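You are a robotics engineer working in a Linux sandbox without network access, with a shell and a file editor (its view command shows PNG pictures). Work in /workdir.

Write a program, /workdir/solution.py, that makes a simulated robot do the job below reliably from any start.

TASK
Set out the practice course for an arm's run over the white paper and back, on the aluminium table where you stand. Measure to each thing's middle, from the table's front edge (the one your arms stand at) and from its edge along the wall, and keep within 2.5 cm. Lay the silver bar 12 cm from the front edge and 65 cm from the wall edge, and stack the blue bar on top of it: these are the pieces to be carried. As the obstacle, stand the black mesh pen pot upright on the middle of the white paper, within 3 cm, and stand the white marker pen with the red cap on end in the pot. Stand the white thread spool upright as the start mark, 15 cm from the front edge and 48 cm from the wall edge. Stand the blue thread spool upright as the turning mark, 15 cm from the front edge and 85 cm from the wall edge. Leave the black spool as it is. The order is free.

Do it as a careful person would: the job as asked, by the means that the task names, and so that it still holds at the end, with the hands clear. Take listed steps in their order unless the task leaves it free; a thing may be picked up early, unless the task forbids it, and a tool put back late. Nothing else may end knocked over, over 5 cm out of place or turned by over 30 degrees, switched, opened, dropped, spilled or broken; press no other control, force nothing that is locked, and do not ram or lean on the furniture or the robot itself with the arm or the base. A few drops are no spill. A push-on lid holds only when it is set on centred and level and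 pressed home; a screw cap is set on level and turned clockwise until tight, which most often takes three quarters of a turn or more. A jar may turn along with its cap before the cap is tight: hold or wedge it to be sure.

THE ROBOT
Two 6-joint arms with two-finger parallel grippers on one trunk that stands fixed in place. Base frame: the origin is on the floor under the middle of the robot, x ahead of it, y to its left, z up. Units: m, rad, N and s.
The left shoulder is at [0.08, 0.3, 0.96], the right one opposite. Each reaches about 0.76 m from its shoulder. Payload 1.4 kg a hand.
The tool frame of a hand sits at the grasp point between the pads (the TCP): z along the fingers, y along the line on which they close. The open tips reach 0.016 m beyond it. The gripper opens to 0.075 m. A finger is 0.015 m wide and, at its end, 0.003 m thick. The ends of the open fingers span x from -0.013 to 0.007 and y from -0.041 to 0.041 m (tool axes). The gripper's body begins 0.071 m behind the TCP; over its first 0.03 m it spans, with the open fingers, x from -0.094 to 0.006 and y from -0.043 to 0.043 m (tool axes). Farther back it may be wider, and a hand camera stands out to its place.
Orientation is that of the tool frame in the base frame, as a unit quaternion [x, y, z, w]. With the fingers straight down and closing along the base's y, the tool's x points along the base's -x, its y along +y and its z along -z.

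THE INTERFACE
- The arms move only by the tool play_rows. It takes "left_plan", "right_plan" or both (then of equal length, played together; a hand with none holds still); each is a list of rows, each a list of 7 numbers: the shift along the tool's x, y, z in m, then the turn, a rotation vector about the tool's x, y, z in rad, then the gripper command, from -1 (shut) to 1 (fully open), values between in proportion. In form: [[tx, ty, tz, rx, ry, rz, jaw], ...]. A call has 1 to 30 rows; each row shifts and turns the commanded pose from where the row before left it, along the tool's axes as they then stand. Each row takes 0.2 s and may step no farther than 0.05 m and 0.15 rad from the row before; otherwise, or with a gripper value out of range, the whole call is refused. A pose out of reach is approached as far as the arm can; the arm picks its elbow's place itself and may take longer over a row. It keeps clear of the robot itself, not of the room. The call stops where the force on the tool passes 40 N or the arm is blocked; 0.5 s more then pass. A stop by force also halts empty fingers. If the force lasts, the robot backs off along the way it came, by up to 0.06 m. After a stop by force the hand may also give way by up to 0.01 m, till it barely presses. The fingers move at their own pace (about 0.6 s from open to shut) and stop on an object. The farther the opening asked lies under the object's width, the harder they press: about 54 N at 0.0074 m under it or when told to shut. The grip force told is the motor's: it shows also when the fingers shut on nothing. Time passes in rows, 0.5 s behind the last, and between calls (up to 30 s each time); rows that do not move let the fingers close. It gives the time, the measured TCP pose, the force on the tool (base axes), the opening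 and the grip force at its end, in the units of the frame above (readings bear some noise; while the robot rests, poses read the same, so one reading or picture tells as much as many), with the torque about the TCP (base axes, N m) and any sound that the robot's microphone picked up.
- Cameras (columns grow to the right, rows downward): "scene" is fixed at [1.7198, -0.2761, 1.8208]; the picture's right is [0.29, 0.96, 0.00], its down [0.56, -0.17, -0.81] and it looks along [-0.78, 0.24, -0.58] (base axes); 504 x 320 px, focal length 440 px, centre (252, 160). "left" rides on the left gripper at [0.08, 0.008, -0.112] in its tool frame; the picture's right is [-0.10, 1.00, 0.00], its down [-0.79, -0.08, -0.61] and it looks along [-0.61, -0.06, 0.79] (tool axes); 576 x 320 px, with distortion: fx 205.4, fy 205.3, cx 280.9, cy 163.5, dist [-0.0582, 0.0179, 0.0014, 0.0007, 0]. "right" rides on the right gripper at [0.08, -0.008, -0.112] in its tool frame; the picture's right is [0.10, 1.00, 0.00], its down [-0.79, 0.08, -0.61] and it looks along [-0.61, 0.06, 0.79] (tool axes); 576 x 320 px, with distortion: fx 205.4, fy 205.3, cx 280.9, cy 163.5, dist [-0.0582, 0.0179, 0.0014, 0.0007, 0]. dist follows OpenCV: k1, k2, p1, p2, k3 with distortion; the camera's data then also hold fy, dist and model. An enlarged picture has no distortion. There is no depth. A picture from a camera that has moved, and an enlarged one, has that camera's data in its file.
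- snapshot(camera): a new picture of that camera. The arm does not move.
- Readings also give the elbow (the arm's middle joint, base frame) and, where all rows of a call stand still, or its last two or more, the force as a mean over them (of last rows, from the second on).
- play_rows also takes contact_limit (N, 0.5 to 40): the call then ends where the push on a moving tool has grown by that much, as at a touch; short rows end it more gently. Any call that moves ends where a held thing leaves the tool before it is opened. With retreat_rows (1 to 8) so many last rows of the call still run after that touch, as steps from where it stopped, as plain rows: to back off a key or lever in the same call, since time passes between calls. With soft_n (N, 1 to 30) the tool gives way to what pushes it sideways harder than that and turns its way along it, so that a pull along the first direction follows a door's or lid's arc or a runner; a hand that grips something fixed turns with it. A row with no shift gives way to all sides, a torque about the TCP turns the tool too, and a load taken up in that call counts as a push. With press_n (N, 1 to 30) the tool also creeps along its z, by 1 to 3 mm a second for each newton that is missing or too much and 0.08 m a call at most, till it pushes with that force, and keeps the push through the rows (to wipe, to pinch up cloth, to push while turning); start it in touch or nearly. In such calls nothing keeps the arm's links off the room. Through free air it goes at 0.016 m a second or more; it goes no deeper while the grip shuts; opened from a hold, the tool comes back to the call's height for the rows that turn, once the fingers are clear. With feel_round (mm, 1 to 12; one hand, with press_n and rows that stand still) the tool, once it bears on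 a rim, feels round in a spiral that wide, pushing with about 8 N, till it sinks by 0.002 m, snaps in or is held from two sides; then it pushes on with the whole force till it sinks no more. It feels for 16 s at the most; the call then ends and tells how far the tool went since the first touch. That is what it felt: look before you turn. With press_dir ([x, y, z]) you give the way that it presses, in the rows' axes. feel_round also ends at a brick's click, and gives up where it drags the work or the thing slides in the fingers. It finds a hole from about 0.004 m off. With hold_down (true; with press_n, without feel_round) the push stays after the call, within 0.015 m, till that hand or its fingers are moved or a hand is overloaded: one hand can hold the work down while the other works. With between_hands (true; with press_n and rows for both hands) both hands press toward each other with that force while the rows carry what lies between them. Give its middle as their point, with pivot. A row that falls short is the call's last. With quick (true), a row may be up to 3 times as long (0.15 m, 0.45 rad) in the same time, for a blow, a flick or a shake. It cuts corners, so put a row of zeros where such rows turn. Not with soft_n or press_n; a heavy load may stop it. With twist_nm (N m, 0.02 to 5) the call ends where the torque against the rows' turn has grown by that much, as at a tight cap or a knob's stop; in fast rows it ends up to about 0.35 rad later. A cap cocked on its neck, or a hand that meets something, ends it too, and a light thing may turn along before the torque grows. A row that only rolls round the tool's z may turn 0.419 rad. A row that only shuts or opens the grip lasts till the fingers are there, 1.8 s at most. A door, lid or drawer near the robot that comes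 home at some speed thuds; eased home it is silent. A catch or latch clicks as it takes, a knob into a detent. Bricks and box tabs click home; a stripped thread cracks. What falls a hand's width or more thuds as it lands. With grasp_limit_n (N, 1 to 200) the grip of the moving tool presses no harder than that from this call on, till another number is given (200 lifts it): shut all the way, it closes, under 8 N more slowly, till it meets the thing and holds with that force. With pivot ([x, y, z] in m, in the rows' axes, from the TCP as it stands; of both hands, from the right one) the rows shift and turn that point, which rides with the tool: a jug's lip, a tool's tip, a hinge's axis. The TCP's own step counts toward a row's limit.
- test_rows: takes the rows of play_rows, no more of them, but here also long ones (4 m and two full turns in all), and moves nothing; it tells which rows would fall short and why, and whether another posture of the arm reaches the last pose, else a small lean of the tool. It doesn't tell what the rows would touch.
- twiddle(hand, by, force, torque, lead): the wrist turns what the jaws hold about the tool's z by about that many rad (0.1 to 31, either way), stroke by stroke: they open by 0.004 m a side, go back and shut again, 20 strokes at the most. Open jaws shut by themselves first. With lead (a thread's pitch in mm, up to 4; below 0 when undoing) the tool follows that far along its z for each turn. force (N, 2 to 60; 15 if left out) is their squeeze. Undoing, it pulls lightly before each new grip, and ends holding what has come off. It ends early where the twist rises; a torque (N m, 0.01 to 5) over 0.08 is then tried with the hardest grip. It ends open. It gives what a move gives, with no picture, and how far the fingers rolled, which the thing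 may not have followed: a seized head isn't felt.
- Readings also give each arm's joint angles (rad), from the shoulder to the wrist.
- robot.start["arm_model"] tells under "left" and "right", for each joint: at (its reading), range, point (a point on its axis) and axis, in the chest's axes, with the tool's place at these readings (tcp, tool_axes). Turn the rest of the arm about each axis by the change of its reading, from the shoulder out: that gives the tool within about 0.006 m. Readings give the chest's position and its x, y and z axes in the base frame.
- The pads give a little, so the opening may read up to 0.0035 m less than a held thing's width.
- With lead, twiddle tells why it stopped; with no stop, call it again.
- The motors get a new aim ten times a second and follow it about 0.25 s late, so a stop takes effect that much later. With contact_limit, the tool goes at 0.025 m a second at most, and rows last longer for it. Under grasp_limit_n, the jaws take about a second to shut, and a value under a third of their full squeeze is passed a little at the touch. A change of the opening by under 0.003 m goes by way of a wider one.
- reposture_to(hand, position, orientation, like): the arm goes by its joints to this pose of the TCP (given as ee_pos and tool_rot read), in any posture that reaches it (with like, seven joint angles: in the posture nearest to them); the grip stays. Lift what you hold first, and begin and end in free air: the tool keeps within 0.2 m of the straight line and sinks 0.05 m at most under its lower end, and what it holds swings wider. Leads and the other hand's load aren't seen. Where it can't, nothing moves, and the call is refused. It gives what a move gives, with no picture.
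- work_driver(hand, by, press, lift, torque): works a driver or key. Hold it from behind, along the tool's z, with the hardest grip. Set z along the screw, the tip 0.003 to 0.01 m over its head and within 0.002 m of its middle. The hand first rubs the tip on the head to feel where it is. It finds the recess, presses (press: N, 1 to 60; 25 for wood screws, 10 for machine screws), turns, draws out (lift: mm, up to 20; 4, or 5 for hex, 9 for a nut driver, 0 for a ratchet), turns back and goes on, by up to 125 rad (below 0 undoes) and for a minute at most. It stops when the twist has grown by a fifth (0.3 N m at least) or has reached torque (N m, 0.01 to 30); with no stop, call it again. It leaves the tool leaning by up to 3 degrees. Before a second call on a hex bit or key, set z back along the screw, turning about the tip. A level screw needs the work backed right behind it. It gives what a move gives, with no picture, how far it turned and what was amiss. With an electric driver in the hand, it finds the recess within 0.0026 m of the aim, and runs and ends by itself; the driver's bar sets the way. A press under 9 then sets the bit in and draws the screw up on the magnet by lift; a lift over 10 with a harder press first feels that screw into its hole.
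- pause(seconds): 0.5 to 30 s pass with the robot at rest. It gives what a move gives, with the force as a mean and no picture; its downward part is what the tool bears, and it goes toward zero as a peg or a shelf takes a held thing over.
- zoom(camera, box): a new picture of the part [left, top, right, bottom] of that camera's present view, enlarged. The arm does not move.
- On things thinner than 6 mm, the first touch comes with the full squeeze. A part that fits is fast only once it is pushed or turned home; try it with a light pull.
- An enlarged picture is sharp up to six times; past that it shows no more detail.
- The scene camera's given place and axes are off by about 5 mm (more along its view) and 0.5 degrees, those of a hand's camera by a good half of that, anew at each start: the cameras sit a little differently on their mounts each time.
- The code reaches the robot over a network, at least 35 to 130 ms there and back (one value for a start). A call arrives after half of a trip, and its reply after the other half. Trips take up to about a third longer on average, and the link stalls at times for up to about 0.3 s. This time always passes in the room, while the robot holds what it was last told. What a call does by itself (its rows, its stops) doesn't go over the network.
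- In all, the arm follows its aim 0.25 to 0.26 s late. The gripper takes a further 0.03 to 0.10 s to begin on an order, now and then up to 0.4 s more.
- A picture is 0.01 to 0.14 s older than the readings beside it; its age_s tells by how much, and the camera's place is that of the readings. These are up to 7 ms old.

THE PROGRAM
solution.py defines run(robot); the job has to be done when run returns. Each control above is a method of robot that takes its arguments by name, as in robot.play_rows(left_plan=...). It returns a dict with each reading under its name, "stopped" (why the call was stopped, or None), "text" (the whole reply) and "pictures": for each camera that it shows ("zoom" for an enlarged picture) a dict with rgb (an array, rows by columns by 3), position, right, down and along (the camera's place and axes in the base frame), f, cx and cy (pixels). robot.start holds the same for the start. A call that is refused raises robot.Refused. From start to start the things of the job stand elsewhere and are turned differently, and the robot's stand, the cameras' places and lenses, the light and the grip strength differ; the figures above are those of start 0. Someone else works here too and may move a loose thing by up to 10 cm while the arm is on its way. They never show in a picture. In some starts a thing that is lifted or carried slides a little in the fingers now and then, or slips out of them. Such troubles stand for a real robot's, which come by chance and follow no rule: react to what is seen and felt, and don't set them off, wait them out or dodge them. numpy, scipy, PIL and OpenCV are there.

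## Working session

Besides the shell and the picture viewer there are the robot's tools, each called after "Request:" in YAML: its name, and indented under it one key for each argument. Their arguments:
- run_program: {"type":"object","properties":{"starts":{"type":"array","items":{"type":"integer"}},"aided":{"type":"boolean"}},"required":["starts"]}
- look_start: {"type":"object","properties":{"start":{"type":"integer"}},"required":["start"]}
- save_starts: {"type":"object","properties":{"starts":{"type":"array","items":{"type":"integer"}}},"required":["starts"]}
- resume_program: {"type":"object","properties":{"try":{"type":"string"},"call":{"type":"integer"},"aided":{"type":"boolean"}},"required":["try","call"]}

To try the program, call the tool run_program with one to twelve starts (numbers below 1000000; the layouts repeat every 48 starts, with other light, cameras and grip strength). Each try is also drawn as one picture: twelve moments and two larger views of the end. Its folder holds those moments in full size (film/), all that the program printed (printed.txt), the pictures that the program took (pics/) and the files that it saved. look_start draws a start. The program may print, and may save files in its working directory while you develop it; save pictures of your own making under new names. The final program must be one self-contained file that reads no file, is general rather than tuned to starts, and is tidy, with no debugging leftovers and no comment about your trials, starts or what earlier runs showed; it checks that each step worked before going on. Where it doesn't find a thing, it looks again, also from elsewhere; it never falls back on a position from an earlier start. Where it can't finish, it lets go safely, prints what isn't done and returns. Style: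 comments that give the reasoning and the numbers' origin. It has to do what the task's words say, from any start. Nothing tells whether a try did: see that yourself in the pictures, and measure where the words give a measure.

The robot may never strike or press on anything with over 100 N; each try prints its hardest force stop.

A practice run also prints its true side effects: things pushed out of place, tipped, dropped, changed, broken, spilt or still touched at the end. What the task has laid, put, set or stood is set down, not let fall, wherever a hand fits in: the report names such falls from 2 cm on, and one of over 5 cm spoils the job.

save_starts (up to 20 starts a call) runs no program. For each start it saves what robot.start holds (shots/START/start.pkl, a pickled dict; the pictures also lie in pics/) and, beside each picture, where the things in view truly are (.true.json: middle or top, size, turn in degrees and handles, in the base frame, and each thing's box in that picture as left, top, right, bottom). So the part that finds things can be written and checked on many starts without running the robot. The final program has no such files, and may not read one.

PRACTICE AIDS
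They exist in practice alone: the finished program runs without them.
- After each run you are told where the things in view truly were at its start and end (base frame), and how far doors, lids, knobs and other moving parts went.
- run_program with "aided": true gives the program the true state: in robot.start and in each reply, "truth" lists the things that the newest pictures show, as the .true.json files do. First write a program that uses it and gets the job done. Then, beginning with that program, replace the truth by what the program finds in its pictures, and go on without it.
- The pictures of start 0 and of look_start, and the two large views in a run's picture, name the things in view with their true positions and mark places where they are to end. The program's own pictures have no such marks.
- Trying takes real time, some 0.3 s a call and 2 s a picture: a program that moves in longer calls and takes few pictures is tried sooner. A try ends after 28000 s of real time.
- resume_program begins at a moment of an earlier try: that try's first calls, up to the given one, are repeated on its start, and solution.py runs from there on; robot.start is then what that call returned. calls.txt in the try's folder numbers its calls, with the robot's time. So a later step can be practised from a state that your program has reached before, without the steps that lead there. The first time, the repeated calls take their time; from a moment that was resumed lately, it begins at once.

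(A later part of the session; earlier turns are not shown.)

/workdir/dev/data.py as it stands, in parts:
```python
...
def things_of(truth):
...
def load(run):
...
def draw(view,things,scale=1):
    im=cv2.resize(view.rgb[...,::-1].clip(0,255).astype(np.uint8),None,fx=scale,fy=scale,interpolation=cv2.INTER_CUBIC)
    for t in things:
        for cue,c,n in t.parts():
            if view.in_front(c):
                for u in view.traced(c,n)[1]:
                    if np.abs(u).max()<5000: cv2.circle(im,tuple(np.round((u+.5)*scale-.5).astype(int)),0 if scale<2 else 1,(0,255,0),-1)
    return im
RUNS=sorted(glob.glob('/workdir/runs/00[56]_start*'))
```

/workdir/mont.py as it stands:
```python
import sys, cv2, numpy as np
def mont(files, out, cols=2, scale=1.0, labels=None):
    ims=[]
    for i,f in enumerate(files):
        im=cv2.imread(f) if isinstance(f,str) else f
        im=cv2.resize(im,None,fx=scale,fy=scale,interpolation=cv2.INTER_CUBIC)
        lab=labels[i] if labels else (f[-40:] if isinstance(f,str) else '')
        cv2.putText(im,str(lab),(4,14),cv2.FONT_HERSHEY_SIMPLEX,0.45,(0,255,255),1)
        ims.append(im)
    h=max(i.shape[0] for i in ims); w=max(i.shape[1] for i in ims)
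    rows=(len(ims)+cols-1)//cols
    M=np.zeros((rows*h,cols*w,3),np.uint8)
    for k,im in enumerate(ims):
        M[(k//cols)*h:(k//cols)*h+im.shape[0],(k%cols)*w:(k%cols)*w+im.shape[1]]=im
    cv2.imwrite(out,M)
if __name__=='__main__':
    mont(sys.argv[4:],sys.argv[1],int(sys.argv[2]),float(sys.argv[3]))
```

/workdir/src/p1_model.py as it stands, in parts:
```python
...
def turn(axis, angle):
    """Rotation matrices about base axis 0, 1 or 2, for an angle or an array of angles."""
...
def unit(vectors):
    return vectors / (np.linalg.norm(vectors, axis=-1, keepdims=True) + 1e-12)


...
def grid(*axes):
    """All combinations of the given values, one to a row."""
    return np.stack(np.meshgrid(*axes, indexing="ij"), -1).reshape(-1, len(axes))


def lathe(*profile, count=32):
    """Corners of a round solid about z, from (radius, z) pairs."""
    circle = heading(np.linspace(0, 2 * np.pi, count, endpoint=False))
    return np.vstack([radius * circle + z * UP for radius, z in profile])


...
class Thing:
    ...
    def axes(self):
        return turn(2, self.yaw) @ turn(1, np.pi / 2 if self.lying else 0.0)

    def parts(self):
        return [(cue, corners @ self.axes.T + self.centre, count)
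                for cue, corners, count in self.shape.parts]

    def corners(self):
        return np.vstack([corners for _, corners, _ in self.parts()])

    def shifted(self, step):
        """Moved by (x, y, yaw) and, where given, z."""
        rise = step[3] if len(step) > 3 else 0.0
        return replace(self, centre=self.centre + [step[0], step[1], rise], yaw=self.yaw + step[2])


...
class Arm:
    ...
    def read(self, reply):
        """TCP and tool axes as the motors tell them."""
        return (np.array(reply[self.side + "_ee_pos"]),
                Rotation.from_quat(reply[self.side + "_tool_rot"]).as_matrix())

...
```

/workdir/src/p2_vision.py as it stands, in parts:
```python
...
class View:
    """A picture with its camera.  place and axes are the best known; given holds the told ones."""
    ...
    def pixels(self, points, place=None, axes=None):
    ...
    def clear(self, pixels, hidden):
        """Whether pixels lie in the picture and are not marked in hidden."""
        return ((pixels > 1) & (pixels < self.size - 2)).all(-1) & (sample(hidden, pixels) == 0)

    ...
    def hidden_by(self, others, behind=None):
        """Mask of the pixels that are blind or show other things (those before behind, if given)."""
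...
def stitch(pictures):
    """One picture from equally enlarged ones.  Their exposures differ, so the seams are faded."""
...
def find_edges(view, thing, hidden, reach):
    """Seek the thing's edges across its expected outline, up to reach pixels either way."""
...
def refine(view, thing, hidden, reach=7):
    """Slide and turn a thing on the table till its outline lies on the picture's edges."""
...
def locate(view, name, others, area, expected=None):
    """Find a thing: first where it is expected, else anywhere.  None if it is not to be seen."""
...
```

```bash
cd /workdir && cat src/p2_vision.py && cat dev/data.py dev/t1.py dev/rec.py dev/exp2.py
```

```text
# ---------------------------------------------------------------------------- pictures

# The step across an outline that counts as a full match, for each colour cue.
FULL_CONTRAST = {"red": 0.2, "blue": 0.15, "dark": 0.35, "paper": 0.12, "any": 0.12}

# Convex pieces of the gripper, in tool axes, measured in enlarged scene pictures.  A finger is a
# three-cornered plate; its corners are (x, thickness outward from its inner face, z).
FINGER = np.array([(x, y * thick, z) for x, z, thick in (
    (0.0076, 0.016, 0.003), (-0.005, 0.016, 0.003), (-0.047, -0.035, 0.013),
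    (0.0076, -0.071, 0.029), (-0.094, -0.05, 0.029), (-0.094, -0.071, 0.029)) for y in (0, 1)])
PALM = grid((-0.094, 0.008), (-0.05, 0.05), (-0.11, -0.058))


def fingers(opening):
    return [(FINGER + [0, opening / 2, 0]) * [1, side, 1] for side in (-1, 1)]


def sample(image, pixels):
    """Interpolated values of an image at an array of (column, row) pairs."""
    flat = pixels.reshape(-1, 2).astype(np.float32)
    padded = np.resize(flat, (len(flat) // 1024 + 1, 1024, 2))    # remap wants a 2-D block
    values = cv2.remap(image, padded, None, cv2.INTER_LINEAR, borderMode=cv2.BORDER_REPLICATE)
    return values.reshape(-1, *image.shape[2:])[:len(flat)].reshape(
        pixels.shape[:-1] + image.shape[2:])


def outline(corners, eye, count):
    """Evenly spaced points on a convex solid's outline as seen from eye, with its tangents."""
    rays = corners - eye
    ahead = unit(rays.mean(0))
    across = unit(np.cross(ahead, np.eye(3)[np.abs(ahead).argmin()]))
    flat = rays @ np.stack([across, np.cross(ahead, across)], 1) / (rays @ ahead)[:, None]
    hull = cv2.convexHull(flat.astype(np.float32), returnPoints=False)[:, 0]
    hull = np.r_[hull, hull[0]]
    walked = np.r_[0, np.cumsum(np.linalg.norm(np.diff(flat[hull], axis=0), axis=1))]
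    stops = (np.arange(count) + 0.5) / count * walked[-1]
    side = np.searchsorted(walked, stops) - 1
    share = (stops - walked[side]) / (walked[side + 1] - walked[side])
    along = corners[hull[side + 1]] - corners[hull[side]]
    return corners[hull[side]] + share[:, None] * along, unit(along)


class View:
    """A picture with its camera.  place and axes are the best known; given holds the told ones."""

    def __init__(self, picture):
        self.rgb = np.asarray(picture["rgb"], np.float32)
        self.size = np.array(self.rgb.shape[1::-1])
        axes = np.stack([picture["right"], picture["down"], picture["along"]], 1)
        self.given = np.array(picture["position"], float), Rotation.from_matrix(axes).as_matrix()
        self.place, self.axes = self.given
        self.focal = np.array([picture["f"], picture.get("fy", picture["f"])])
        self.middle = np.array([picture["cx"], picture["cy"]])
        self.distortion = picture.get("dist")
        self.blind = np.zeros(self.rgb.shape[:2], np.uint8)
        self.cues = {}

    def cue(self, name, blur=0.7):
        """A map of how red, blue, dark or paper-like the picture is.

        All are ratios, so that exposure drops out, and only their steps are used, so that a
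        colour cast drops out too.  12 grey levels are added to calm the grain in the dark.
        """
        if (name, blur) not in self.cues:
            image = cv2.GaussianBlur(self.rgb, (0, 0), 0.7) + 12
            red, green, blue = image.transpose(2, 0, 1)
            if name == "red":       # orange and yellow have far more green than blue
                values = np.maximum(red - green - np.abs(green - blue), 0) / (red + green)
            elif name == "blue":
                values = np.maximum((blue - red) / (blue + red), -0.05)
            elif name == "dark":
                values = -np.log(red + green + blue)
            elif name == "paper":   # lighter than the table, and bluer even than its glare
                values = 2 * np.log(blue / green) + 0.5 * np.log(green)
            else:
                values = np.log(image) / np.sqrt(3, dtype=np.float32)
            self.cues[name, blur] = cv2.GaussianBlur(values, (0, 0), blur) if blur > 1 else values
        return self.cues[name, blur]

    def contrast(self, name, inside, outside, blur=0.7):
        """The step of a cue from pixels inside an outline to pixels outside; 1 is a full match."""
        step = sample(self.cue(name, blur), inside) - sample(self.cue(name, blur), outside)
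        return (np.linalg.norm(step, axis=-1) if name == "any" else step) / FULL_CONTRAST[name]

    def pixels(self, points, place=None, axes=None):
        if place is None:
            place, axes = self.place, self.axes
        local = (points - place) @ axes
        flat = local[..., :2] / np.maximum(local[..., 2:], 1e-3)
        if self.distortion is not None:     # OpenCV's model, held steady outside the picture
            k1, k2, p1, p2, k3 = self.distortion
            x, y = flat[..., 0], flat[..., 1]
            r2 = np.minimum(x * x + y * y, 4)
            gain = 1 + r2 * (k1 + r2 * (k2 + r2 * k3))
            flat = np.stack([x * gain + 2 * p1 * x * y + p2 * (r2 + 2 * x * x),
                             y * gain + p1 * (r2 + 2 * y * y) + 2 * p2 * x * y], -1)
        return flat * self.focal + self.middle

    def in_front(self, points):
        return ((points - self.place) @ self.axes[:, 2]).min() > 0.015

    def clear(self, pixels, hidden):
        """Whether pixels lie in the picture and are not marked in hidden."""
        return ((pixels > 1) & (pixels < self.size - 2)).all(-1) & (sample(hidden, pixels) == 0)

    def cover(self, mask, corners, grow):
        """Mark a convex solid in mask, with grow pixels to spare."""
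        if self.in_front(corners):
            hull = cv2.convexHull(np.clip(self.pixels(corners), -3000, 3000).astype(np.float32))
            hull = np.round(hull).astype(np.int32)
            cv2.fillConvexPoly(mask, hull, 1)
            cv2.polylines(mask, [hull], True, 1, 2 * grow + 1)

    def hidden_by(self, others, behind=None):
        """Mask of the pixels that are blind or show other things (those before behind, if given)."""
        mask = self.blind.copy()
        for other in others:
            nearer = behind is None or (np.linalg.norm(other.centre - self.place)
                                        < np.linalg.norm(behind.centre - self.place))
            if nearer and other.name != "paper":
                self.cover(mask, other.corners(), 1)
        return mask

    def traced(self, corners, count):
        """Points on a solid's outline, their pixels and the outward normals there."""
        points, tangents = outline(corners, self.place, count)
        pixels = self.pixels(points)
        normals = unit(self.pixels(points + 1e-4 * tangents) - pixels)[:, ::-1] * [1, -1]
        normals *= np.sign(((pixels - pixels.mean(0)) * normals).sum())
        return points, pixels, normals


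class HandView(View):
    """A hand camera's picture, with the readings that it was taken at."""

    def __init__(self, picture, arm, reply):
        super().__init__(picture)
        self.arm = arm
        self.tcp, tool = arm.read(reply)
        self.angles = arm.inverse(self.tcp, tool)[0]
        self.mounted = tool.T @ (self.place - self.tcp), tool.T @ self.axes
        # The mount is up to 3 mm off, which is 6 pixels at the fingers.
        for piece in fingers(reply[arm.side + "_grip_width"]) + [PALM]:
            self.cover(self.blind, piece @ tool.T + self.tcp, 6)
        self.place, self.axes = self.camera(arm.offsets, arm.mount)

    def camera(self, offsets, mount):
        tcp, tool = self.arm.forward(self.angles + offsets)
        return (tcp + tool @ (self.mounted[0] + mount[3:]),
                tool @ rotation(mount[:3]) @ self.mounted[1])


def stitch(pictures):
    """One picture from equally enlarged ones.  Their exposures differ, so the seams are faded."""
    middles = np.array([[p["cx"], p["cy"]] for p in pictures])
    middle = middles.max(0)
    height, width = pictures[0]["rgb"].shape[:2]
    size = tuple(np.ceil(middle - middles.min(0) + [width, height]).astype(int))
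    rows, columns = np.ogrid[:height, :width]
    fade = (np.minimum(rows + 1, height - rows).clip(0, 30)
            * np.minimum(columns + 1, width - columns).clip(0, 30))[..., None]
    total = 0
    for picture, own in zip(pictures, middles):
        scale = pictures[0]["f"] / picture["f"]
        weighed = np.dstack([picture["rgb"] * fade, fade]).astype(np.float32)
        total = total + cv2.warpAffine(weighed, np.c_[scale * np.eye(2), middle - scale * own], size)
    view = View({**pictures[0], "cx": middle[0], "cy": middle[1],
                 "rgb": total[..., :3] / np.maximum(total[..., 3:], 1e-3)})
    view.blind = cv2.dilate((total[..., 3] < 0.5).astype(np.uint8), np.ones((13, 13), np.uint8))
    return view


# ---------------------------------------------------------------------------- finding things

@dataclass
class Edges:
    """Edges found for a thing's outline: its points (own axes), and pixels and normals seen."""
    points: np.ndarray
    pixels: np.ndarray
    normals: np.ndarray
    support: float      # share of the visible outline that has an edge right at it
    visible: float      # share of the outline that is in view

    def misfit(self, view, thing, place=None, axes=None):
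        """How many pixels each edge lies off the outline."""
        points = self.points @ thing.axes.T + thing.centre
        return ((view.pixels(points, place, axes) - self.pixels) * self.normals).sum(1)


def find_edges(view, thing, hidden, reach):
    """Seek the thing's edges across its expected outline, up to reach pixels either way."""
    steps = np.arange(-reach, reach + 0.01, 0.5)
    found, supports, visibles = [(np.zeros((0, 3)), np.zeros((0, 2)), np.zeros((0, 2)))], [], []
    for cue, corners, count in thing.parts():
        if not view.in_front(corners):
            visibles.append(0.0)
            continue
        points, pixels, normals = view.traced(corners, count)
        across = normals[:, None]
        line = pixels[:, None] + steps[:, None] * across
        strength = view.contrast(cue, line - across, line + across)
        best = (strength.clip(0, 3) * np.exp(-0.5 * (steps / reach) ** 2)).argmax(1)
        best = best.clip(1, len(steps) - 2)
        rows = np.arange(count)
        for _ in range(2):      # the nearness weight must not pull the edge off its crest
            best += np.sign(strength[rows, best + 1] - strength[rows, best - 1]).astype(int) * (
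                np.maximum(strength[rows, best + 1], strength[rows, best - 1]) > strength[rows, best])
            best = best.clip(1, len(steps) - 2)
        before, peak, after = (strength[rows, best + i] for i in (-1, 0, 1))
        offset = steps[best] + (0.25 * (after - before)
                                / np.maximum(2 * peak - before - after, 1e-6)).clip(-0.5, 0.5)
        edge = pixels + offset[:, None] * normals
        visible = view.clear(pixels, hidden) & view.clear(edge + normals, hidden)
        good = visible & (peak > 0.3) & (peak >= np.maximum(before, after))
        found.append(((points[good] - thing.centre) @ thing.axes, edge[good], normals[good]))
        visibles.append(visible.mean())
        supports.append((good & (np.abs(offset) < 2)).mean())
    return Edges(*map(np.vstack, zip(*found)), sum(supports) / max(sum(visibles), 1e-6),
                 float(np.mean(visibles)))


def refine(view, thing, hidden, reach=7):
    """Slide and turn a thing on the table till its outline lies on the picture's edges."""
    for pixels in (reach, 0.7 * reach, 4, 3):
        edges = find_edges(view, thing, hidden, pixels)
        if len(edges.points) < 10:
            break
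        # The weak pull on the step holds whatever the picture leaves free, like a spool's yaw.
        fit = least_squares(
            lambda step: np.r_[edges.misfit(view, thing.shifted(step)), step / [0.02, 0.02, 0.3]],
            np.zeros(3), loss="cauchy", f_scale=max(0.8, pixels / 4), x_scale=[0.01, 0.01, 0.2])
        thing = thing.shifted(fit.x * [1, 1, thing.lying or thing.shape.square])
    return thing, find_edges(view, thing, hidden, 3)


def search(view, name, hidden, area):
    """Try a thing at all places that area admits, in all its rests; give the best few."""
    shape = SHAPES[name]
    spacing, blur, turn_step = (0.008, 4, 4 * DEG) if name == "paper" else (0.004, 2, 7.5 * DEG)
    places = grid(np.arange(0.2, 0.95, spacing), np.arange(-0.6, 0.8, spacing), [TABLE_Z])
    places = places[area(places)]
    # Skip the places where the thing's first part would fall on plain table.
    cue = shape.parts[0][0]
    if cue == "any":
        lively = cv2.GaussianBlur(np.abs(view.cue("dark") - view.cue("dark", 3)), (0, 0), 5) * 4
    else:
        lively = view.cue(cue, blur) - view.cue(cue, 15 * blur)
    lively = (lively > 0.25 * FULL_CONTRAST[cue]).astype(np.uint8) * (hidden == 0)
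    # An outline changes little while the thing stays within a cell of 0.15 m.
    cells = np.unique(np.floor(places / 0.15), axis=0, return_inverse=True)[1].ravel()
    tried = []
    for lying in shape.rests:
        span = np.pi if shape.square else 2 * np.pi if lying else turn_step
        for yaw in np.arange(0, span - 1e-6, turn_step):
            model = resting(name, (0, 0), yaw, lying)
            shifts = places * [1, 1, 0]
            spots = view.pixels(shifts + model.parts()[0][1].mean(0))
            likely = view.clear(spots, 1 - lively)
            for cell in np.unique(cells[likely]):
                batch = shifts[likely & (cells == cell)]
                score = 0
                for cue, corners, count in model.parts():
                    points, _, normals = view.traced(corners + batch.mean(0), count // 2)
                    pixels = view.pixels(points + (batch - batch.mean(0))[:, None])
                    match = view.contrast(cue, pixels - 1.6 * blur * normals,
                                          pixels + 1.6 * blur * normals, blur)
                    score = score + np.where(view.clear(pixels, hidden), np.tanh(match), 0.2).mean(1)
                tried.append((score.max(), resting(name, batch[score.argmax()], yaw, lying)))
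    picks = []
    for _, thing in sorted(tried, key=lambda pair: -pair[0]):
        if len(picks) < 8 and not any(
                pick.lying == thing.lying and np.linalg.norm(pick.centre - thing.centre) < 0.01
                and abs(wrap(pick.yaw - thing.yaw)) < 0.2 for pick in picks):
            picks.append(thing)
    return picks


def trust(edges):
    """How well a fit is borne out, from 0 to 1; a thing that is mostly hidden is trusted less."""
    return edges.support * min(1.0, edges.visible / 0.5)


def locate(view, name, others, area, expected=None):
    """Find a thing: first where it is expected, else anywhere.  None if it is not to be seen."""
    def fitted(thing):
        thing, edges = refine(view, thing, view.hidden_by(others, None if name == "paper" else thing))
        return trust(edges), thing

    best = fitted(expected) if expected else (0.0, None)
    if best[0] < 0.75:
        for guess in search(view, name, view.hidden_by(others), area):
            worth, thing = fitted(guess)
            # Two things cannot share a place: a like outline there is the other thing's.
            taken = name != "paper" and any(
                np.linalg.norm((thing.centre - other.centre)[:2]) < 0.7 * (
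                    thing.shape.radius + other.shape.radius)
                for other in others if other.name != "paper")
            if worth > best[0] + 0.02 and not taken:
                best = worth, thing
    return best if best[0] >= 0.55 else (best[0], None)
import sys,pickle,glob,time,numpy as np,cv2
sys.path.insert(0,'/workdir')
from mont import mont
src=''.join(open(f).read() for f in sorted(glob.glob('/workdir/src/p*.py')))
exec(compile(src,'src','exec'))
np.set_printoptions(precision=3,suppress=True,linewidth=170)
def tname(t):
    n=t['name']
    if n=='part-used thread spool': return 'white spool' if t['size'][0]>.05 or t['size'][1]>.05 else 'blue spool'
    return {'raw aluminium bar':'silver bar','aluminium table top':'table','finished anodised bar':'blue bar','pen pot':'pot','sheet of paper':'paper','marker pen':'marker','thread spool':'black spool'}.get(n)
def things_of(truth):
    o={}
    for t in truth:
        n=tname(t)
        if n is None: continue
        if n=='table': o[n]=Table(np.array([t['top'][0]-.5095,t['top'][1]+.598,.85]),0.); continue
        yaw=np.radians(t.get('yaw') or 0)+(np.pi/2 if 'bar' in n else 0)
        if n=='paper': c=np.array(t['corners']); yaw=np.arctan2(*(c[1]-c[0])[1::-1])-np.pi/2
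        o[n]=resting(n,t['centre'],yaw,n in('marker','blue bar','silver bar'))
    return o
def load(run):
    log=pickle.load(open(run+'/log.pkl','rb')); tiles=[];close=[];hands=[];prev=None;last=None;T=None
    arms={s:Arm(s,log[0][2]['arm_model'][s]) for s in('left','right')}
    for n,a,o in log:
        if n=='note': prev=a; continue
        if 'left_ee_pos' in o: last=o
        if n=='snapshot' and a['camera']=='scene': T=things_of(o['truth'])
        elif n=='snapshot': hands.append((o['pictures'][a['camera']],arms[a['camera']],last))
        if n=='zoom': (tiles if prev=='tile' else close).append(o['pictures']['zoom'])
    return tiles,close,hands,T,arms
def draw(view,things,scale=1):
    im=cv2.resize(view.rgb[...,::-1].clip(0,255).astype(np.uint8),None,fx=scale,fy=scale,interpolation=cv2.INTER_CUBIC)
    for t in things:
        for cue,c,n in t.parts():
            if view.in_front(c):
                for u in view.traced(c,n)[1]:
                    if np.abs(u).max()<5000: cv2.circle(im,tuple(np.round((u+.5)*scale-.5).astype(int)),0 if scale<2 else 1,(0,255,0),-1)
    return im
RUNS=sorted(glob.glob('/workdir/runs/00[56]_start*'))
from data import *
ims=[]
for run in RUNS:
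    tiles,close,hands,T,arms=load(run); v=stitch(tiles); found={}; line=run[-7:]; t0=time.time()
    area=lambda P:(P[:,0]>.3)&(P[:,0]<.85)&(P[:,1]>-.5)&(P[:,1]<.6)
    for n in SHAPES:
        w,t=locate(v,n,list(found.values()),area)
        if t is None: line+=f' | {n} NONE {w:.2f}'; continue
        found[n]=t; line+=f" | {n[:7]} {w:.2f} {(1000*(t.centre-T[n].centre))[:2].round().astype(int)}"+(f"{np.degrees(wrap(t.yaw-T[n].yaw,2*np.pi if n=='marker' else np.pi)):.0f}" if t.lying or n=='paper' else '')
    print(line,f'{time.time()-t0:.1f}s',flush=True)
    if run[-2:] in('17','11'):
        for c in close:
            z=View(c); k=min(found.values(),key=lambda t:np.linalg.norm(z.pixels(t.centre)-[252,160])+1000*(t.name=='paper')); u=z.pixels(k.centre).astype(int)*2
            ims.append(draw(z,[k],2)[max(0,u[1]-190):u[1]+190,max(0,u[0]-190):u[0]+190])
mont(ims,'/workdir/view/a.png',5,1)
import pickle as _pk, time as _tm
class Rec:
    def __init__(s,r): s.r=r; s.start=r.start; s.Refused=r.Refused; s.log=[('start',{},r.start)]
    def __getattr__(s,n):
        f=getattr(s.r,n)
        def g(**k):
            try: o=f(**k)
            except s.Refused as e:
                s.log.append((n,k,{'refused':str(e)})); raise
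            s.log.append((n,k,o)); return o
        return g
    def note(s,n,v): s.log.append(('note',n,v))
    def save(s): _pk.dump(s.log,open('log.pkl','wb'))
def quat(R): return Rot.from_matrix(R).as_quat().tolist()
def proj(c,p):
    d=np.array(p)-c['position']; z=d@c['along']
    return np.stack([c['cx']+c['f']*(d@c['right'])/z,c['cy']+c['f']*(d@c['down'])/z],-1),z
def zoom_at(r,p,size):
    c=r.start['pictures']['scene']; uv,z=proj(c,p); h=max(c['f']*size/z/2,320/12); w=h*504/320
    uv=np.clip(uv,[w,h],[504-w,320-h])
    return r.zoom(camera='scene',box=[float(b) for b in [uv[0]-w,uv[1]-h,uv[0]+w,uv[1]+h]])
def go(r,side,az,rr,z,t,ro=0):
    s=1 if side=='left' else -1
    p=np.array([0.06+rr*np.cos(az),s*.3+rr*np.sin(az),z]); R=tool(az,np.radians(t),np.radians(ro))
    q,_=ik(side,p,R)
    if q is None: print('no ik',az,rr,z,t,ro); return False
    try: r.reposture_to(hand=side,position=p.tolist(),orientation=quat(R),like=q.tolist())
    except r.Refused as e: print('refused',e); return False
    return True
def run(robot):
    r=Rec(robot)
    try:
        up=[[0.01,0,-0.028,0,0,0,1]]*4
        r.play_rows(left_plan=up,right_plan=up)
        go(r,'left',1.0,.2,1.03,15); go(r,'right',-1.0,.2,1.03,15)
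        o=r.snapshot(camera='scene'); c=o['pictures']['scene']; T=o['truth']
        G=np.array([[x,y,z] for x in np.arange(.26,.9,.04) for y in np.arange(-.5,.86,.04) for z in (.85,.95)])
        uv,z=proj(c,G); k=min(6,np.mean(z)/c['f']/0.0014); w,h=504/k,320/k
        uv=uv[(uv[:,0]>0)&(uv[:,0]<504)&(uv[:,1]>0)&(uv[:,1]<320)]
        lo,hi=uv.min(0),uv.max(0); n=np.ceil((hi-lo)/[w,h]).astype(int); lo=(lo+hi-n*[w,h])/2
        for i in range(n[0]):
            for j in range(n[1]):
                a=lo+[i*w,j*h]
                if ((uv>a)&(uv<a+[w,h])).all(1).any():
                    a=np.clip(a,0,[504-w,320-h]); r.note('tile',None); r.zoom(camera='scene',box=[float(v) for v in (*a,a[0]+w,a[1]+h)])
        for t in T:
            if 'centre' in t and any(k in t['name'] for k in('bar','marker','spool','pot')): r.note('close',t['name']); zoom_at(r,t['centre'],0.2)
        for side,lst in [('left',[(0.35,.33,1.03,20),(-.3,.34,1.04,18),(-.7,.42,1.03,25),(-.3,.5,1.02,35),(-.4,.45,1.03,30,70),(-.3,.45,1.03,30,-70),(1.0,.2,1.03,15)]),
                         ('right',[(0.1,.34,1.04,18),(.6,.36,1.04,20),(.5,.5,1.03,35),(.4,.45,1.03,30,70),(.4,.45,1.03,30,-70),(-1.0,.2,1.03,15)])]:
            for i,a in enumerate(lst):
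                if go(r,side,*a) and i<len(lst)-1: r.snapshot(camera=side)
    finally: r.save()
```

```bash
cd /workdir/dev && python3 - <<'E'
import re
s=open('data.py').read()
s=s.replace("if n=='snapshot' and a['camera']=='scene': T=things_of(o['truth'])\n        elif n=='snapshot'","if n=='start': T=things_of(o['truth'])\n        if 'truth' in o:\n            for k,v in things_of(o['truth']).items(): T.setdefault(k,v)\n        if n=='snapshot' and a['camera']=='scene': pass\n        elif n=='snapshot'")
open('data.py','w').write(s)
E
python3 t1.py
```

```text
_start1 | paper 1.00 [ 1 -1]0 | black s 0.78 [-3  5] | blue sp 0.90 [ 2 -2] | blue ba 0.77 [-1  3]-2 | marker 1.00 [-1 -1]-0 | white s 0.91 [ 1 -2] | pot 0.89 [ 2 -1] | silver  0.85 [ 1 -1]-0 18.6s
start12 | paper NONE 0.40 | black s 0.79 [-25  -4] | blue sp 0.93 [-19 -12] | blue ba 0.81 [-19  -5]4 | marker 0.74 [-20 -10]0 | white s 0.89 [-21 -10] | pot 0.96 [-15  -8] | silver  0.71 [-245 -635]4 17.2s
start21 | paper 1.00 [9 5]0 | black s 0.91 [12 15]-21 | blue sp 0.95 [10  5] | blue ba 0.79 [9 3]-3 | marker 0.96 [9 2]-0 | white s 0.83 [8 4] | pot 0.83 [8 4] | silver  0.96 [8 5]-0 17.6s
_start3 | paper 1.00 [-8  2]-0 | black s 0.83 [-6 16]-6 | blue sp 1.00 [-8  4] | blue ba 0.77 [-8  4]3 | marker 0.93 [-9  4]-1 | white s 0.85 [-8  3] | pot 0.90 [-8  2] | silver  0.91 [114 350]-3 20.5s
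start11 | paper 1.00 [ 5 -4]-0 | black s 0.82 [ 8 -2] | blue sp 0.89 [ 3 -1] | blue ba 0.67 [ 8 -3]5 | marker 0.99 [ 7 -3]-1 | white s 0.89 [ 5 -2] | pot 0.82 [ 3 -3] | silver  0.83 [122 348]-13 18.6s
start16 | paper NONE 0.49 | black s 0.71 [-23  13] | blue sp 0.92 [-19   4] | blue ba 1.00 [-20  12]0 | marker 0.90 [-19   8]-1 | white s 0.88 [-20   7] | pot 0.86 [-14   8] | silver  0.67 [-220 -588]62 19.4s
start17 | paper 0.61 [ 3 29]0 | black s 0.71 [-1  1] | blue sp 0.89 [ 0 -4] | blue ba 0.71 [ 3 -1]-4 | marker 0.80 [ 1 -1]-0 | white s 0.94 [ 0 -3] | pot 1.00 [ 3 -3] | silver  0.67 [ 5 -3]2 19.6s
start20 | paper 1.00 [ 3 -1]1 | black s 0.80 [-1  3] | blue sp 0.85 [ 5 -3] | blue ba 0.71 [1 1]-3 | marker 0.88 [ 2 -3]-0 | white s 0.95 [ 4 -3] | pot 0.89 [ 6 -2] | silver  0.74 [ 4 -1]0 18.0s
start23 | paper 0.56 [ -7 -18]0 | black s 0.74 [-13   7] | blue sp 0.91 [-8  2] | blue ba 0.77 [-9  6]-3 | marker 0.75 [-12   5]1 | white s 0.89 [-8  4] | pot 1.00 [-6  4] | silver  0.87 [-6  6]1 17.2s
start31 | paper 1.00 [-13  -2]-0 | black s 0.78 [-14   0] | blue sp 0.90 [-21  -3] | blue ba 0.94 [-13  -2]2 | marker 0.87 [-14  -2]-0 | white s 0.94 [-23  -1] | pot 0.83 [-14  -3] | silver  0.96 [-13  -2]-1 20.0s
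_start7 | paper NONE 0.51 | black s 0.72 [-26  -1] | blue sp 0.90 [-35 -16] | blue ba 0.65 [-23  -4]-1 | marker 0.86 [-26  -6]-1 | white s 0.84 [-35 -10] | pot 0.92 [-28 -11] | silver  0.80 [107 320]-3 17.1s
_start8 | paper 1.00 [-16  -1]0 | black s 0.80 [-20   2] | blue sp 0.89 [-11  -1] | blue ba 0.67 [-18   0]5 | marker 0.88 [-15  -3]-0 | white s 0.95 [-15  -1] | pot 0.89 [-12  -1] | silver  0.75 [  30 -573]-2 19.5s
```

View /workdir/view/a.png

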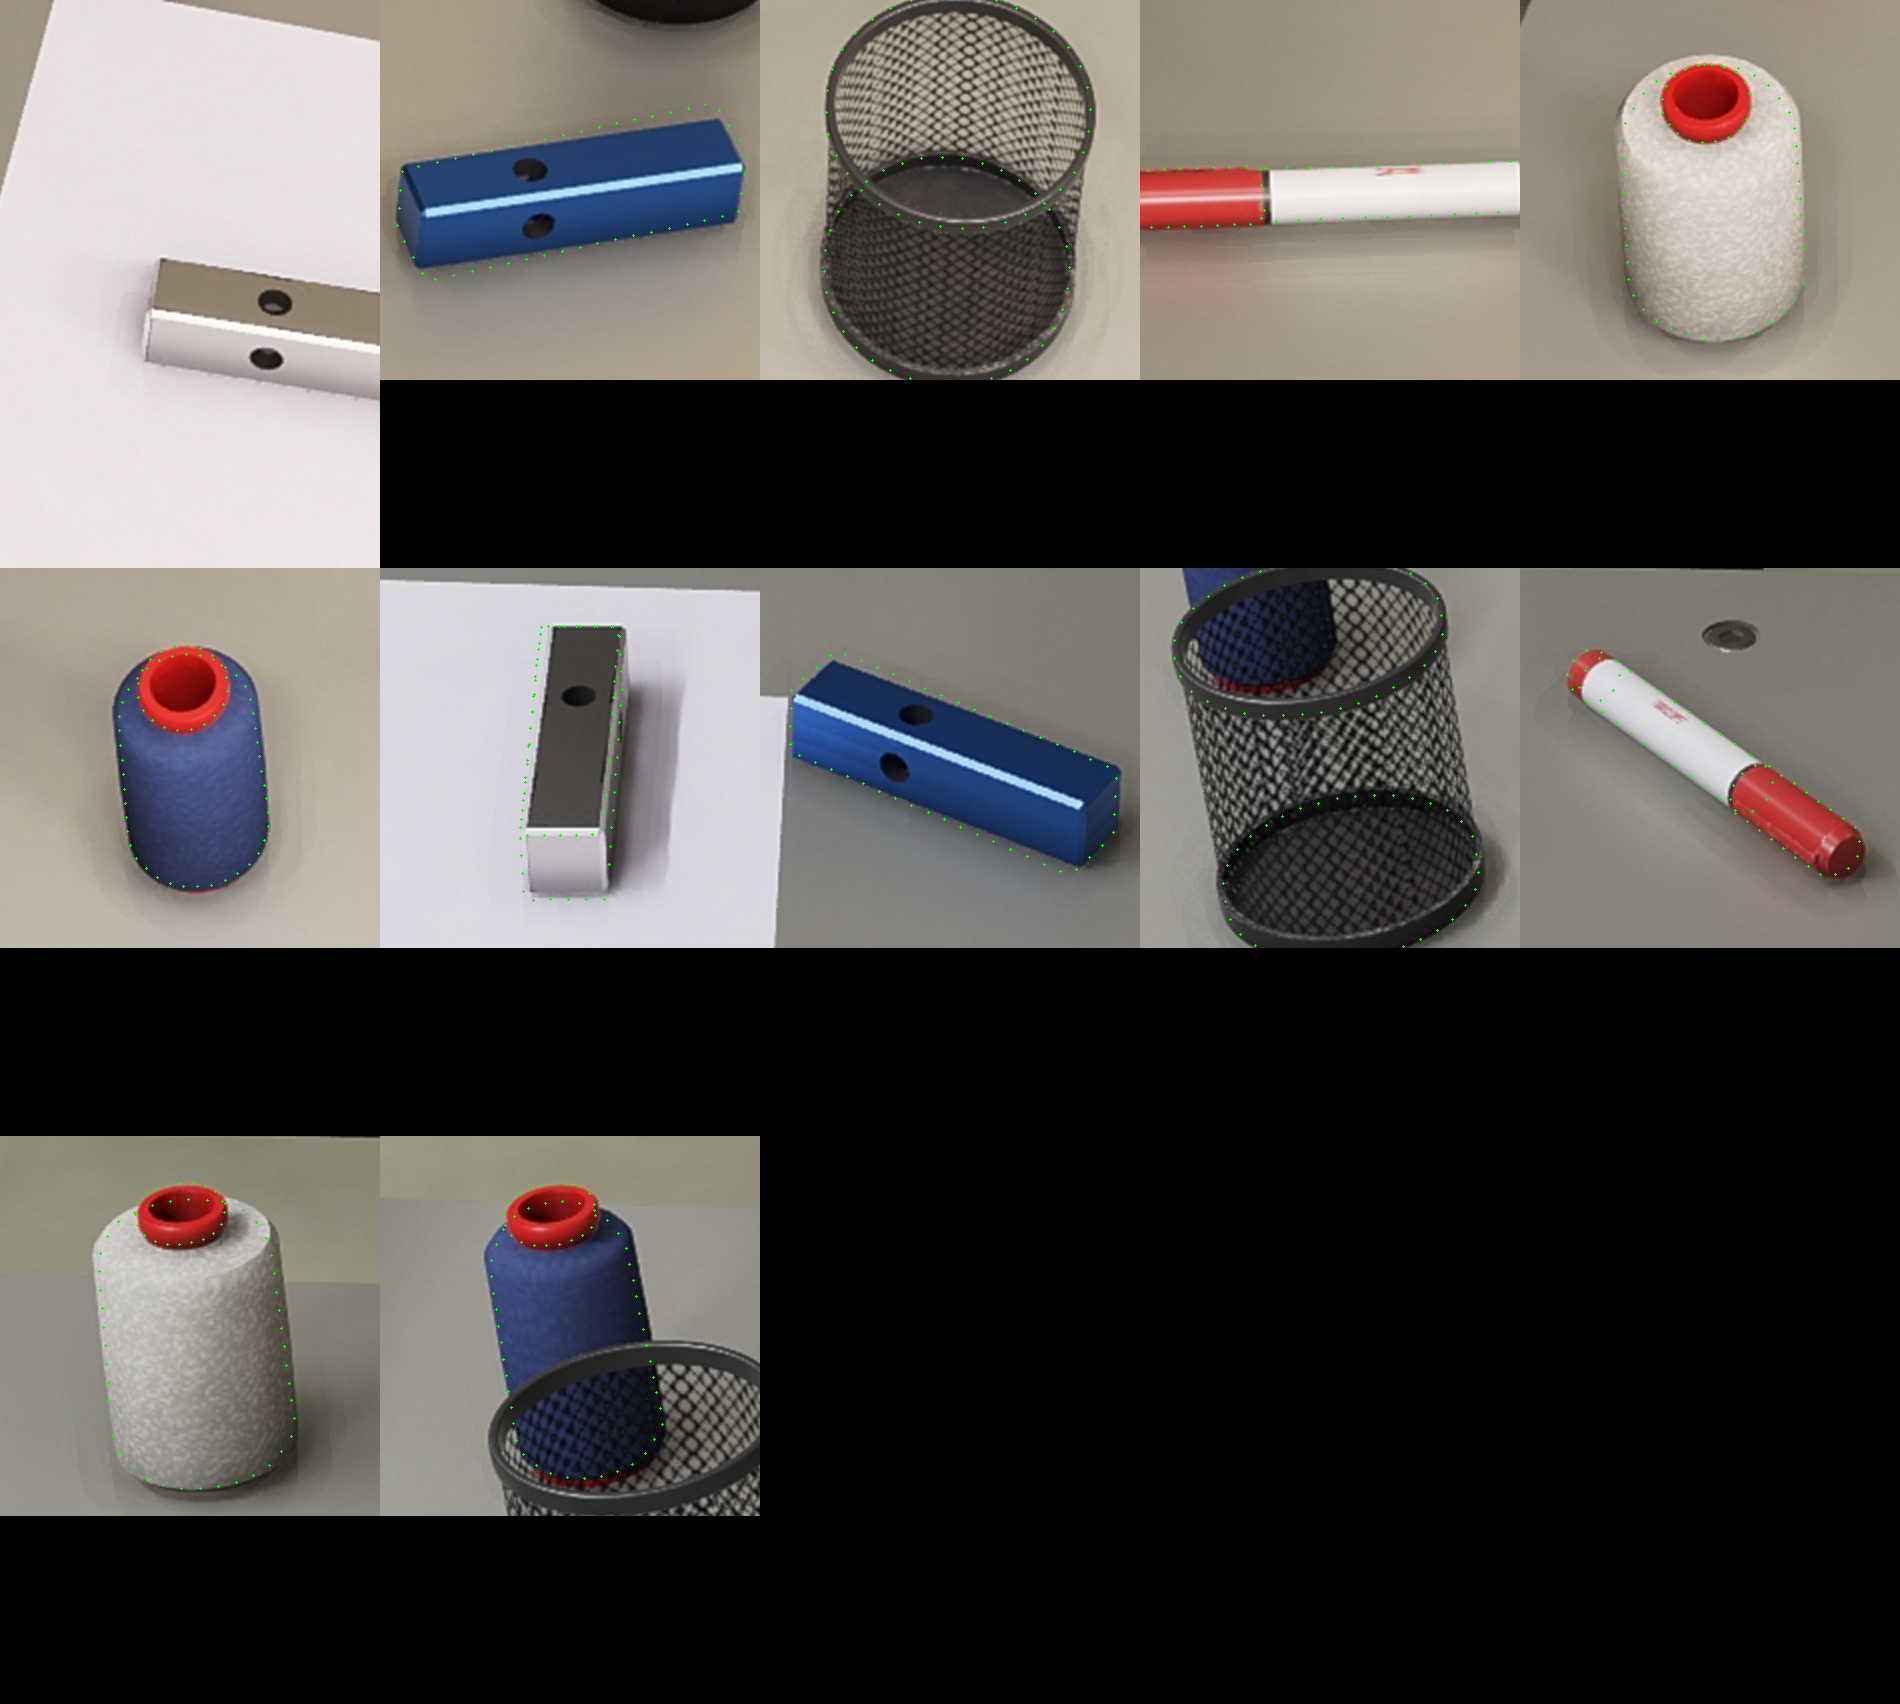

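```bash
cd /workdir/dev && cat > t2.py <<'E'
from data import *
ims=[]
for run in RUNS:
    if run.split('start')[1] not in ('12','16','7','17','23','3'): continue
    tiles,close,hands,T,arms=load(run); v=stitch(tiles)
    u=v.pixels(T['paper'].centre).astype(int)
    im=draw(v,[T['paper']],1); c=v.cue('paper'); c=np.clip((c-np.median(c))*400+100,0,255).astype(np.uint8)
    sl=np.s_[max(0,u[1]-130):u[1]+130,max(0,u[0]-170):u[0]+170]
    ims+=[im[sl],np.dstack([c]*3)[sl]]
mont(ims,'/workdir/view/a.png',4,1)
E
python3 t2.py
```

```text
(no output)
```

View /workdir/view/a.png

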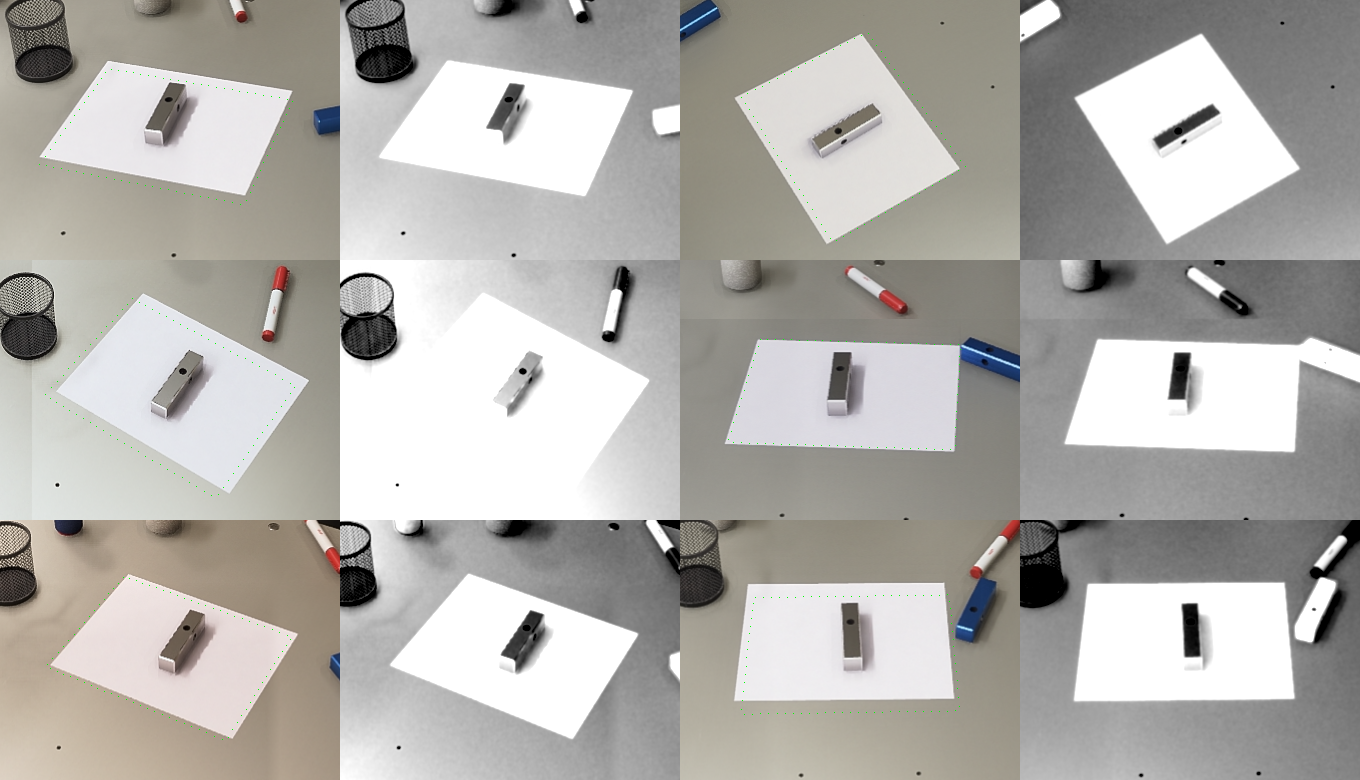

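```bash
cd /workdir/dev && cat > t3.py <<'E'
from data import *
from scipy.sparse import lil_matrix
def bar(w,c,L):
    h=w/2
    return np.vstack([grid((-a,a),(-b,b),(-l,l)) for a,b,l in((h,h-c,L/2-c),(h-c,h,L/2-c),(h-c,h-c,L/2))])
def hole(r,z): return lathe((r,0),count=16)@turn(1,np.pi/2).T+[-0.0125,0,z]
def sp(cue): return lambda p:[('red',lathe((p[0],p[1]),(p[2],p[3]),(p[4],.045)),30),(cue,lathe((p[5],p[6]),(p[7],p[8]),(p[9],p[10]),(p[11],p[12])),60)]
def sp0(r): return [.0125,.036,.0138,.041,.013,r-.004,-.044,r,-.037,r-.001,.028,.014,.038]
M={'blue bar':(lambda p:[('blue',bar(*p),60)],[.025,.002,.105]),
 'silver bar':(lambda p:[('dark',hole(p[0],p[1]),16),('any',grid([-.0125],(-p[2],p[2]),(-p[3],p[3])),60)],[.0045,.016,.0105,.0505]),
 'white spool':(sp('any'),sp0(.0285)),'blue spool':(sp('blue'),sp0(.0225)),'black spool':(sp('dark'),sp0(.0355)),
 'pot':(lambda p:[('dark',lathe((p[0],-.049),(p[0],p[1])),48),('dark',lathe((p[2],p[3]),(p[2],p[4])),48)],[.039,-.041,.04,.043,.049]),
 'marker':(lambda p:[('red',lathe((p[0],p[1]),(p[0],p[2]),(p[3],p[4])),40),('red',lathe((p[5],p[6]),(p[7],p[8])),14),('any',lathe((p[9],-.06),(p[9],.021)),40)],[.009,.022,.06,.007,.0675,.0075,-.0675,.008,-.06,.008])}
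D={n:[] for n in M}
for run in RUNS:
    tiles,close,hands,T,arms=load(run); v=stitch(tiles)
    area=lambda P:(P[:,0]>.3)&(P[:,0]<.85)&(P[:,1]>-.5)&(P[:,1]<.6)
    # camera error from red cores
    ref=None;found={}
    for n in('marker','blue spool','white spool','pot','blue bar','black spool'):
        if ref is None: w,t=locate(v,n,[],area); ref=t.centre-T[n].centre
        t=T[n].shifted([ref[0],ref[1],0]); found[n]=refine(v,t,v.blind,10)[0]
    found['silver bar']=T['silver bar'].shifted([ref[0],ref[1],0])
    for c in close:
        z=View(c)
        for n,t in found.items():
            if z.clear(z.pixels(t.corners()),z.blind).all(): D[n].append((z,t,[o for o in found.values() if o is not t]))
ims=[]
for n,(f,p) in M.items():
    p=np.array(p); p0=p.copy(); items=D[n][:20]
    for it in range(4):
        SHAPES[n]=replace(SHAPES[n],parts=tuple(f(p))); obs=[]
        new=[]
        for z,t,o in items:
            hid=z.hidden_by(o,t)
            if n=='silver bar' and it==0:
                t=max([refine(z,t.shifted([a,b,k]),hid,8) for k in(0,np.pi) for a in(-.003,.003) for b in (-.003,.003)],key=lambda r:r[1].support)[0]
            t,e=refine(z,t,hid,8); new.append((z,t,o))
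            es=[]
            for k in range(len(f(p))):
                keep=SHAPES[n]; SHAPES[n]=replace(keep,parts=(keep.parts[k],)); es.append(find_edges(z,t,hid,6 if it<2 else 3).pixels); SHAPES[n]=keep
            obs.append(es)
        items=new
        def res(x):
            out=[]; parts=f(x[:len(p)])
            for i,((z,t,o),es) in enumerate(zip(items,obs)):
                t=t.shifted(x[len(p)+3*i:][:3])
                for (cue,c,_),e in zip(parts,es):
                    P=z.pixels(c@t.axes.T+t.centre); h=P[cv2.convexHull(P.astype(np.float32),returnPoints=False)[:,0]]
                    nn=unit(np.roll(h,-1,0)-h)[:,::-1]*[1,-1]; nn*=np.sign(((h-h.mean(0))*nn).sum())
                    out.append(((e[:,None]-h)*nn).sum(-1).max(1))
            return np.concatenate(out+[(x[:len(p)]-p0)/.002,x[len(p):]/.05])
        r=least_squares(res,np.r_[p,np.zeros(3*len(items))],loss='cauchy',f_scale=1.,x_scale=.001,max_nfev=8); p=r.x[:len(p)]
    SHAPES[n]=replace(SHAPES[n],parts=tuple(f(p)))
    print(n,len(items),(p*1000).round(1),'mad',np.median(abs(r.fun)).round(2),flush=True)
    for z,t,o in items[:1]+items[-1:]:
        u=z.pixels(t.centre).astype(int)*2; ims.append(draw(z,[t],2)[max(0,u[1]-170):u[1]+170,max(0,u[0]-170):u[0]+170])
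mont(ims,'/workdir/view/a.png',5,1)
E
time python3 t3.py
```

```text
blue bar 14 [ 24.3   1.4 104.5] mad 0.19
silver bar 12 [ 5.2 14.1 10.8 51.1] mad 0.18
white spool 14 [ 11.7  36.9  13.4  41.1  13.4  27.5 -40.9  29.  -17.1  28.4  31.7  12.   45.4] mad 0.38
blue spool 15 [ 12.9  37.   14.1  42.9  12.4  19.9 -42.7  22.1 -39.4  22.1  29.3  16.5  38.6] mad 0.25
black spool 5 [ 12.8  35.3  15.1  40.   14.9  35.  -40.3  35.  -37.   34.7  31.8  14.   38. ] mad 0.32
pot 13 [ 40.1 -40.4  40.8  42.4  49. ] mad 0.42
marker 16 [  9.2  21.   62.6   7.9  67.7   8.3 -67.4   8.3 -60.3   8.4] mad 0.27
real	1m44.778s
user	1m59.903s
sys	0m0.480s
```

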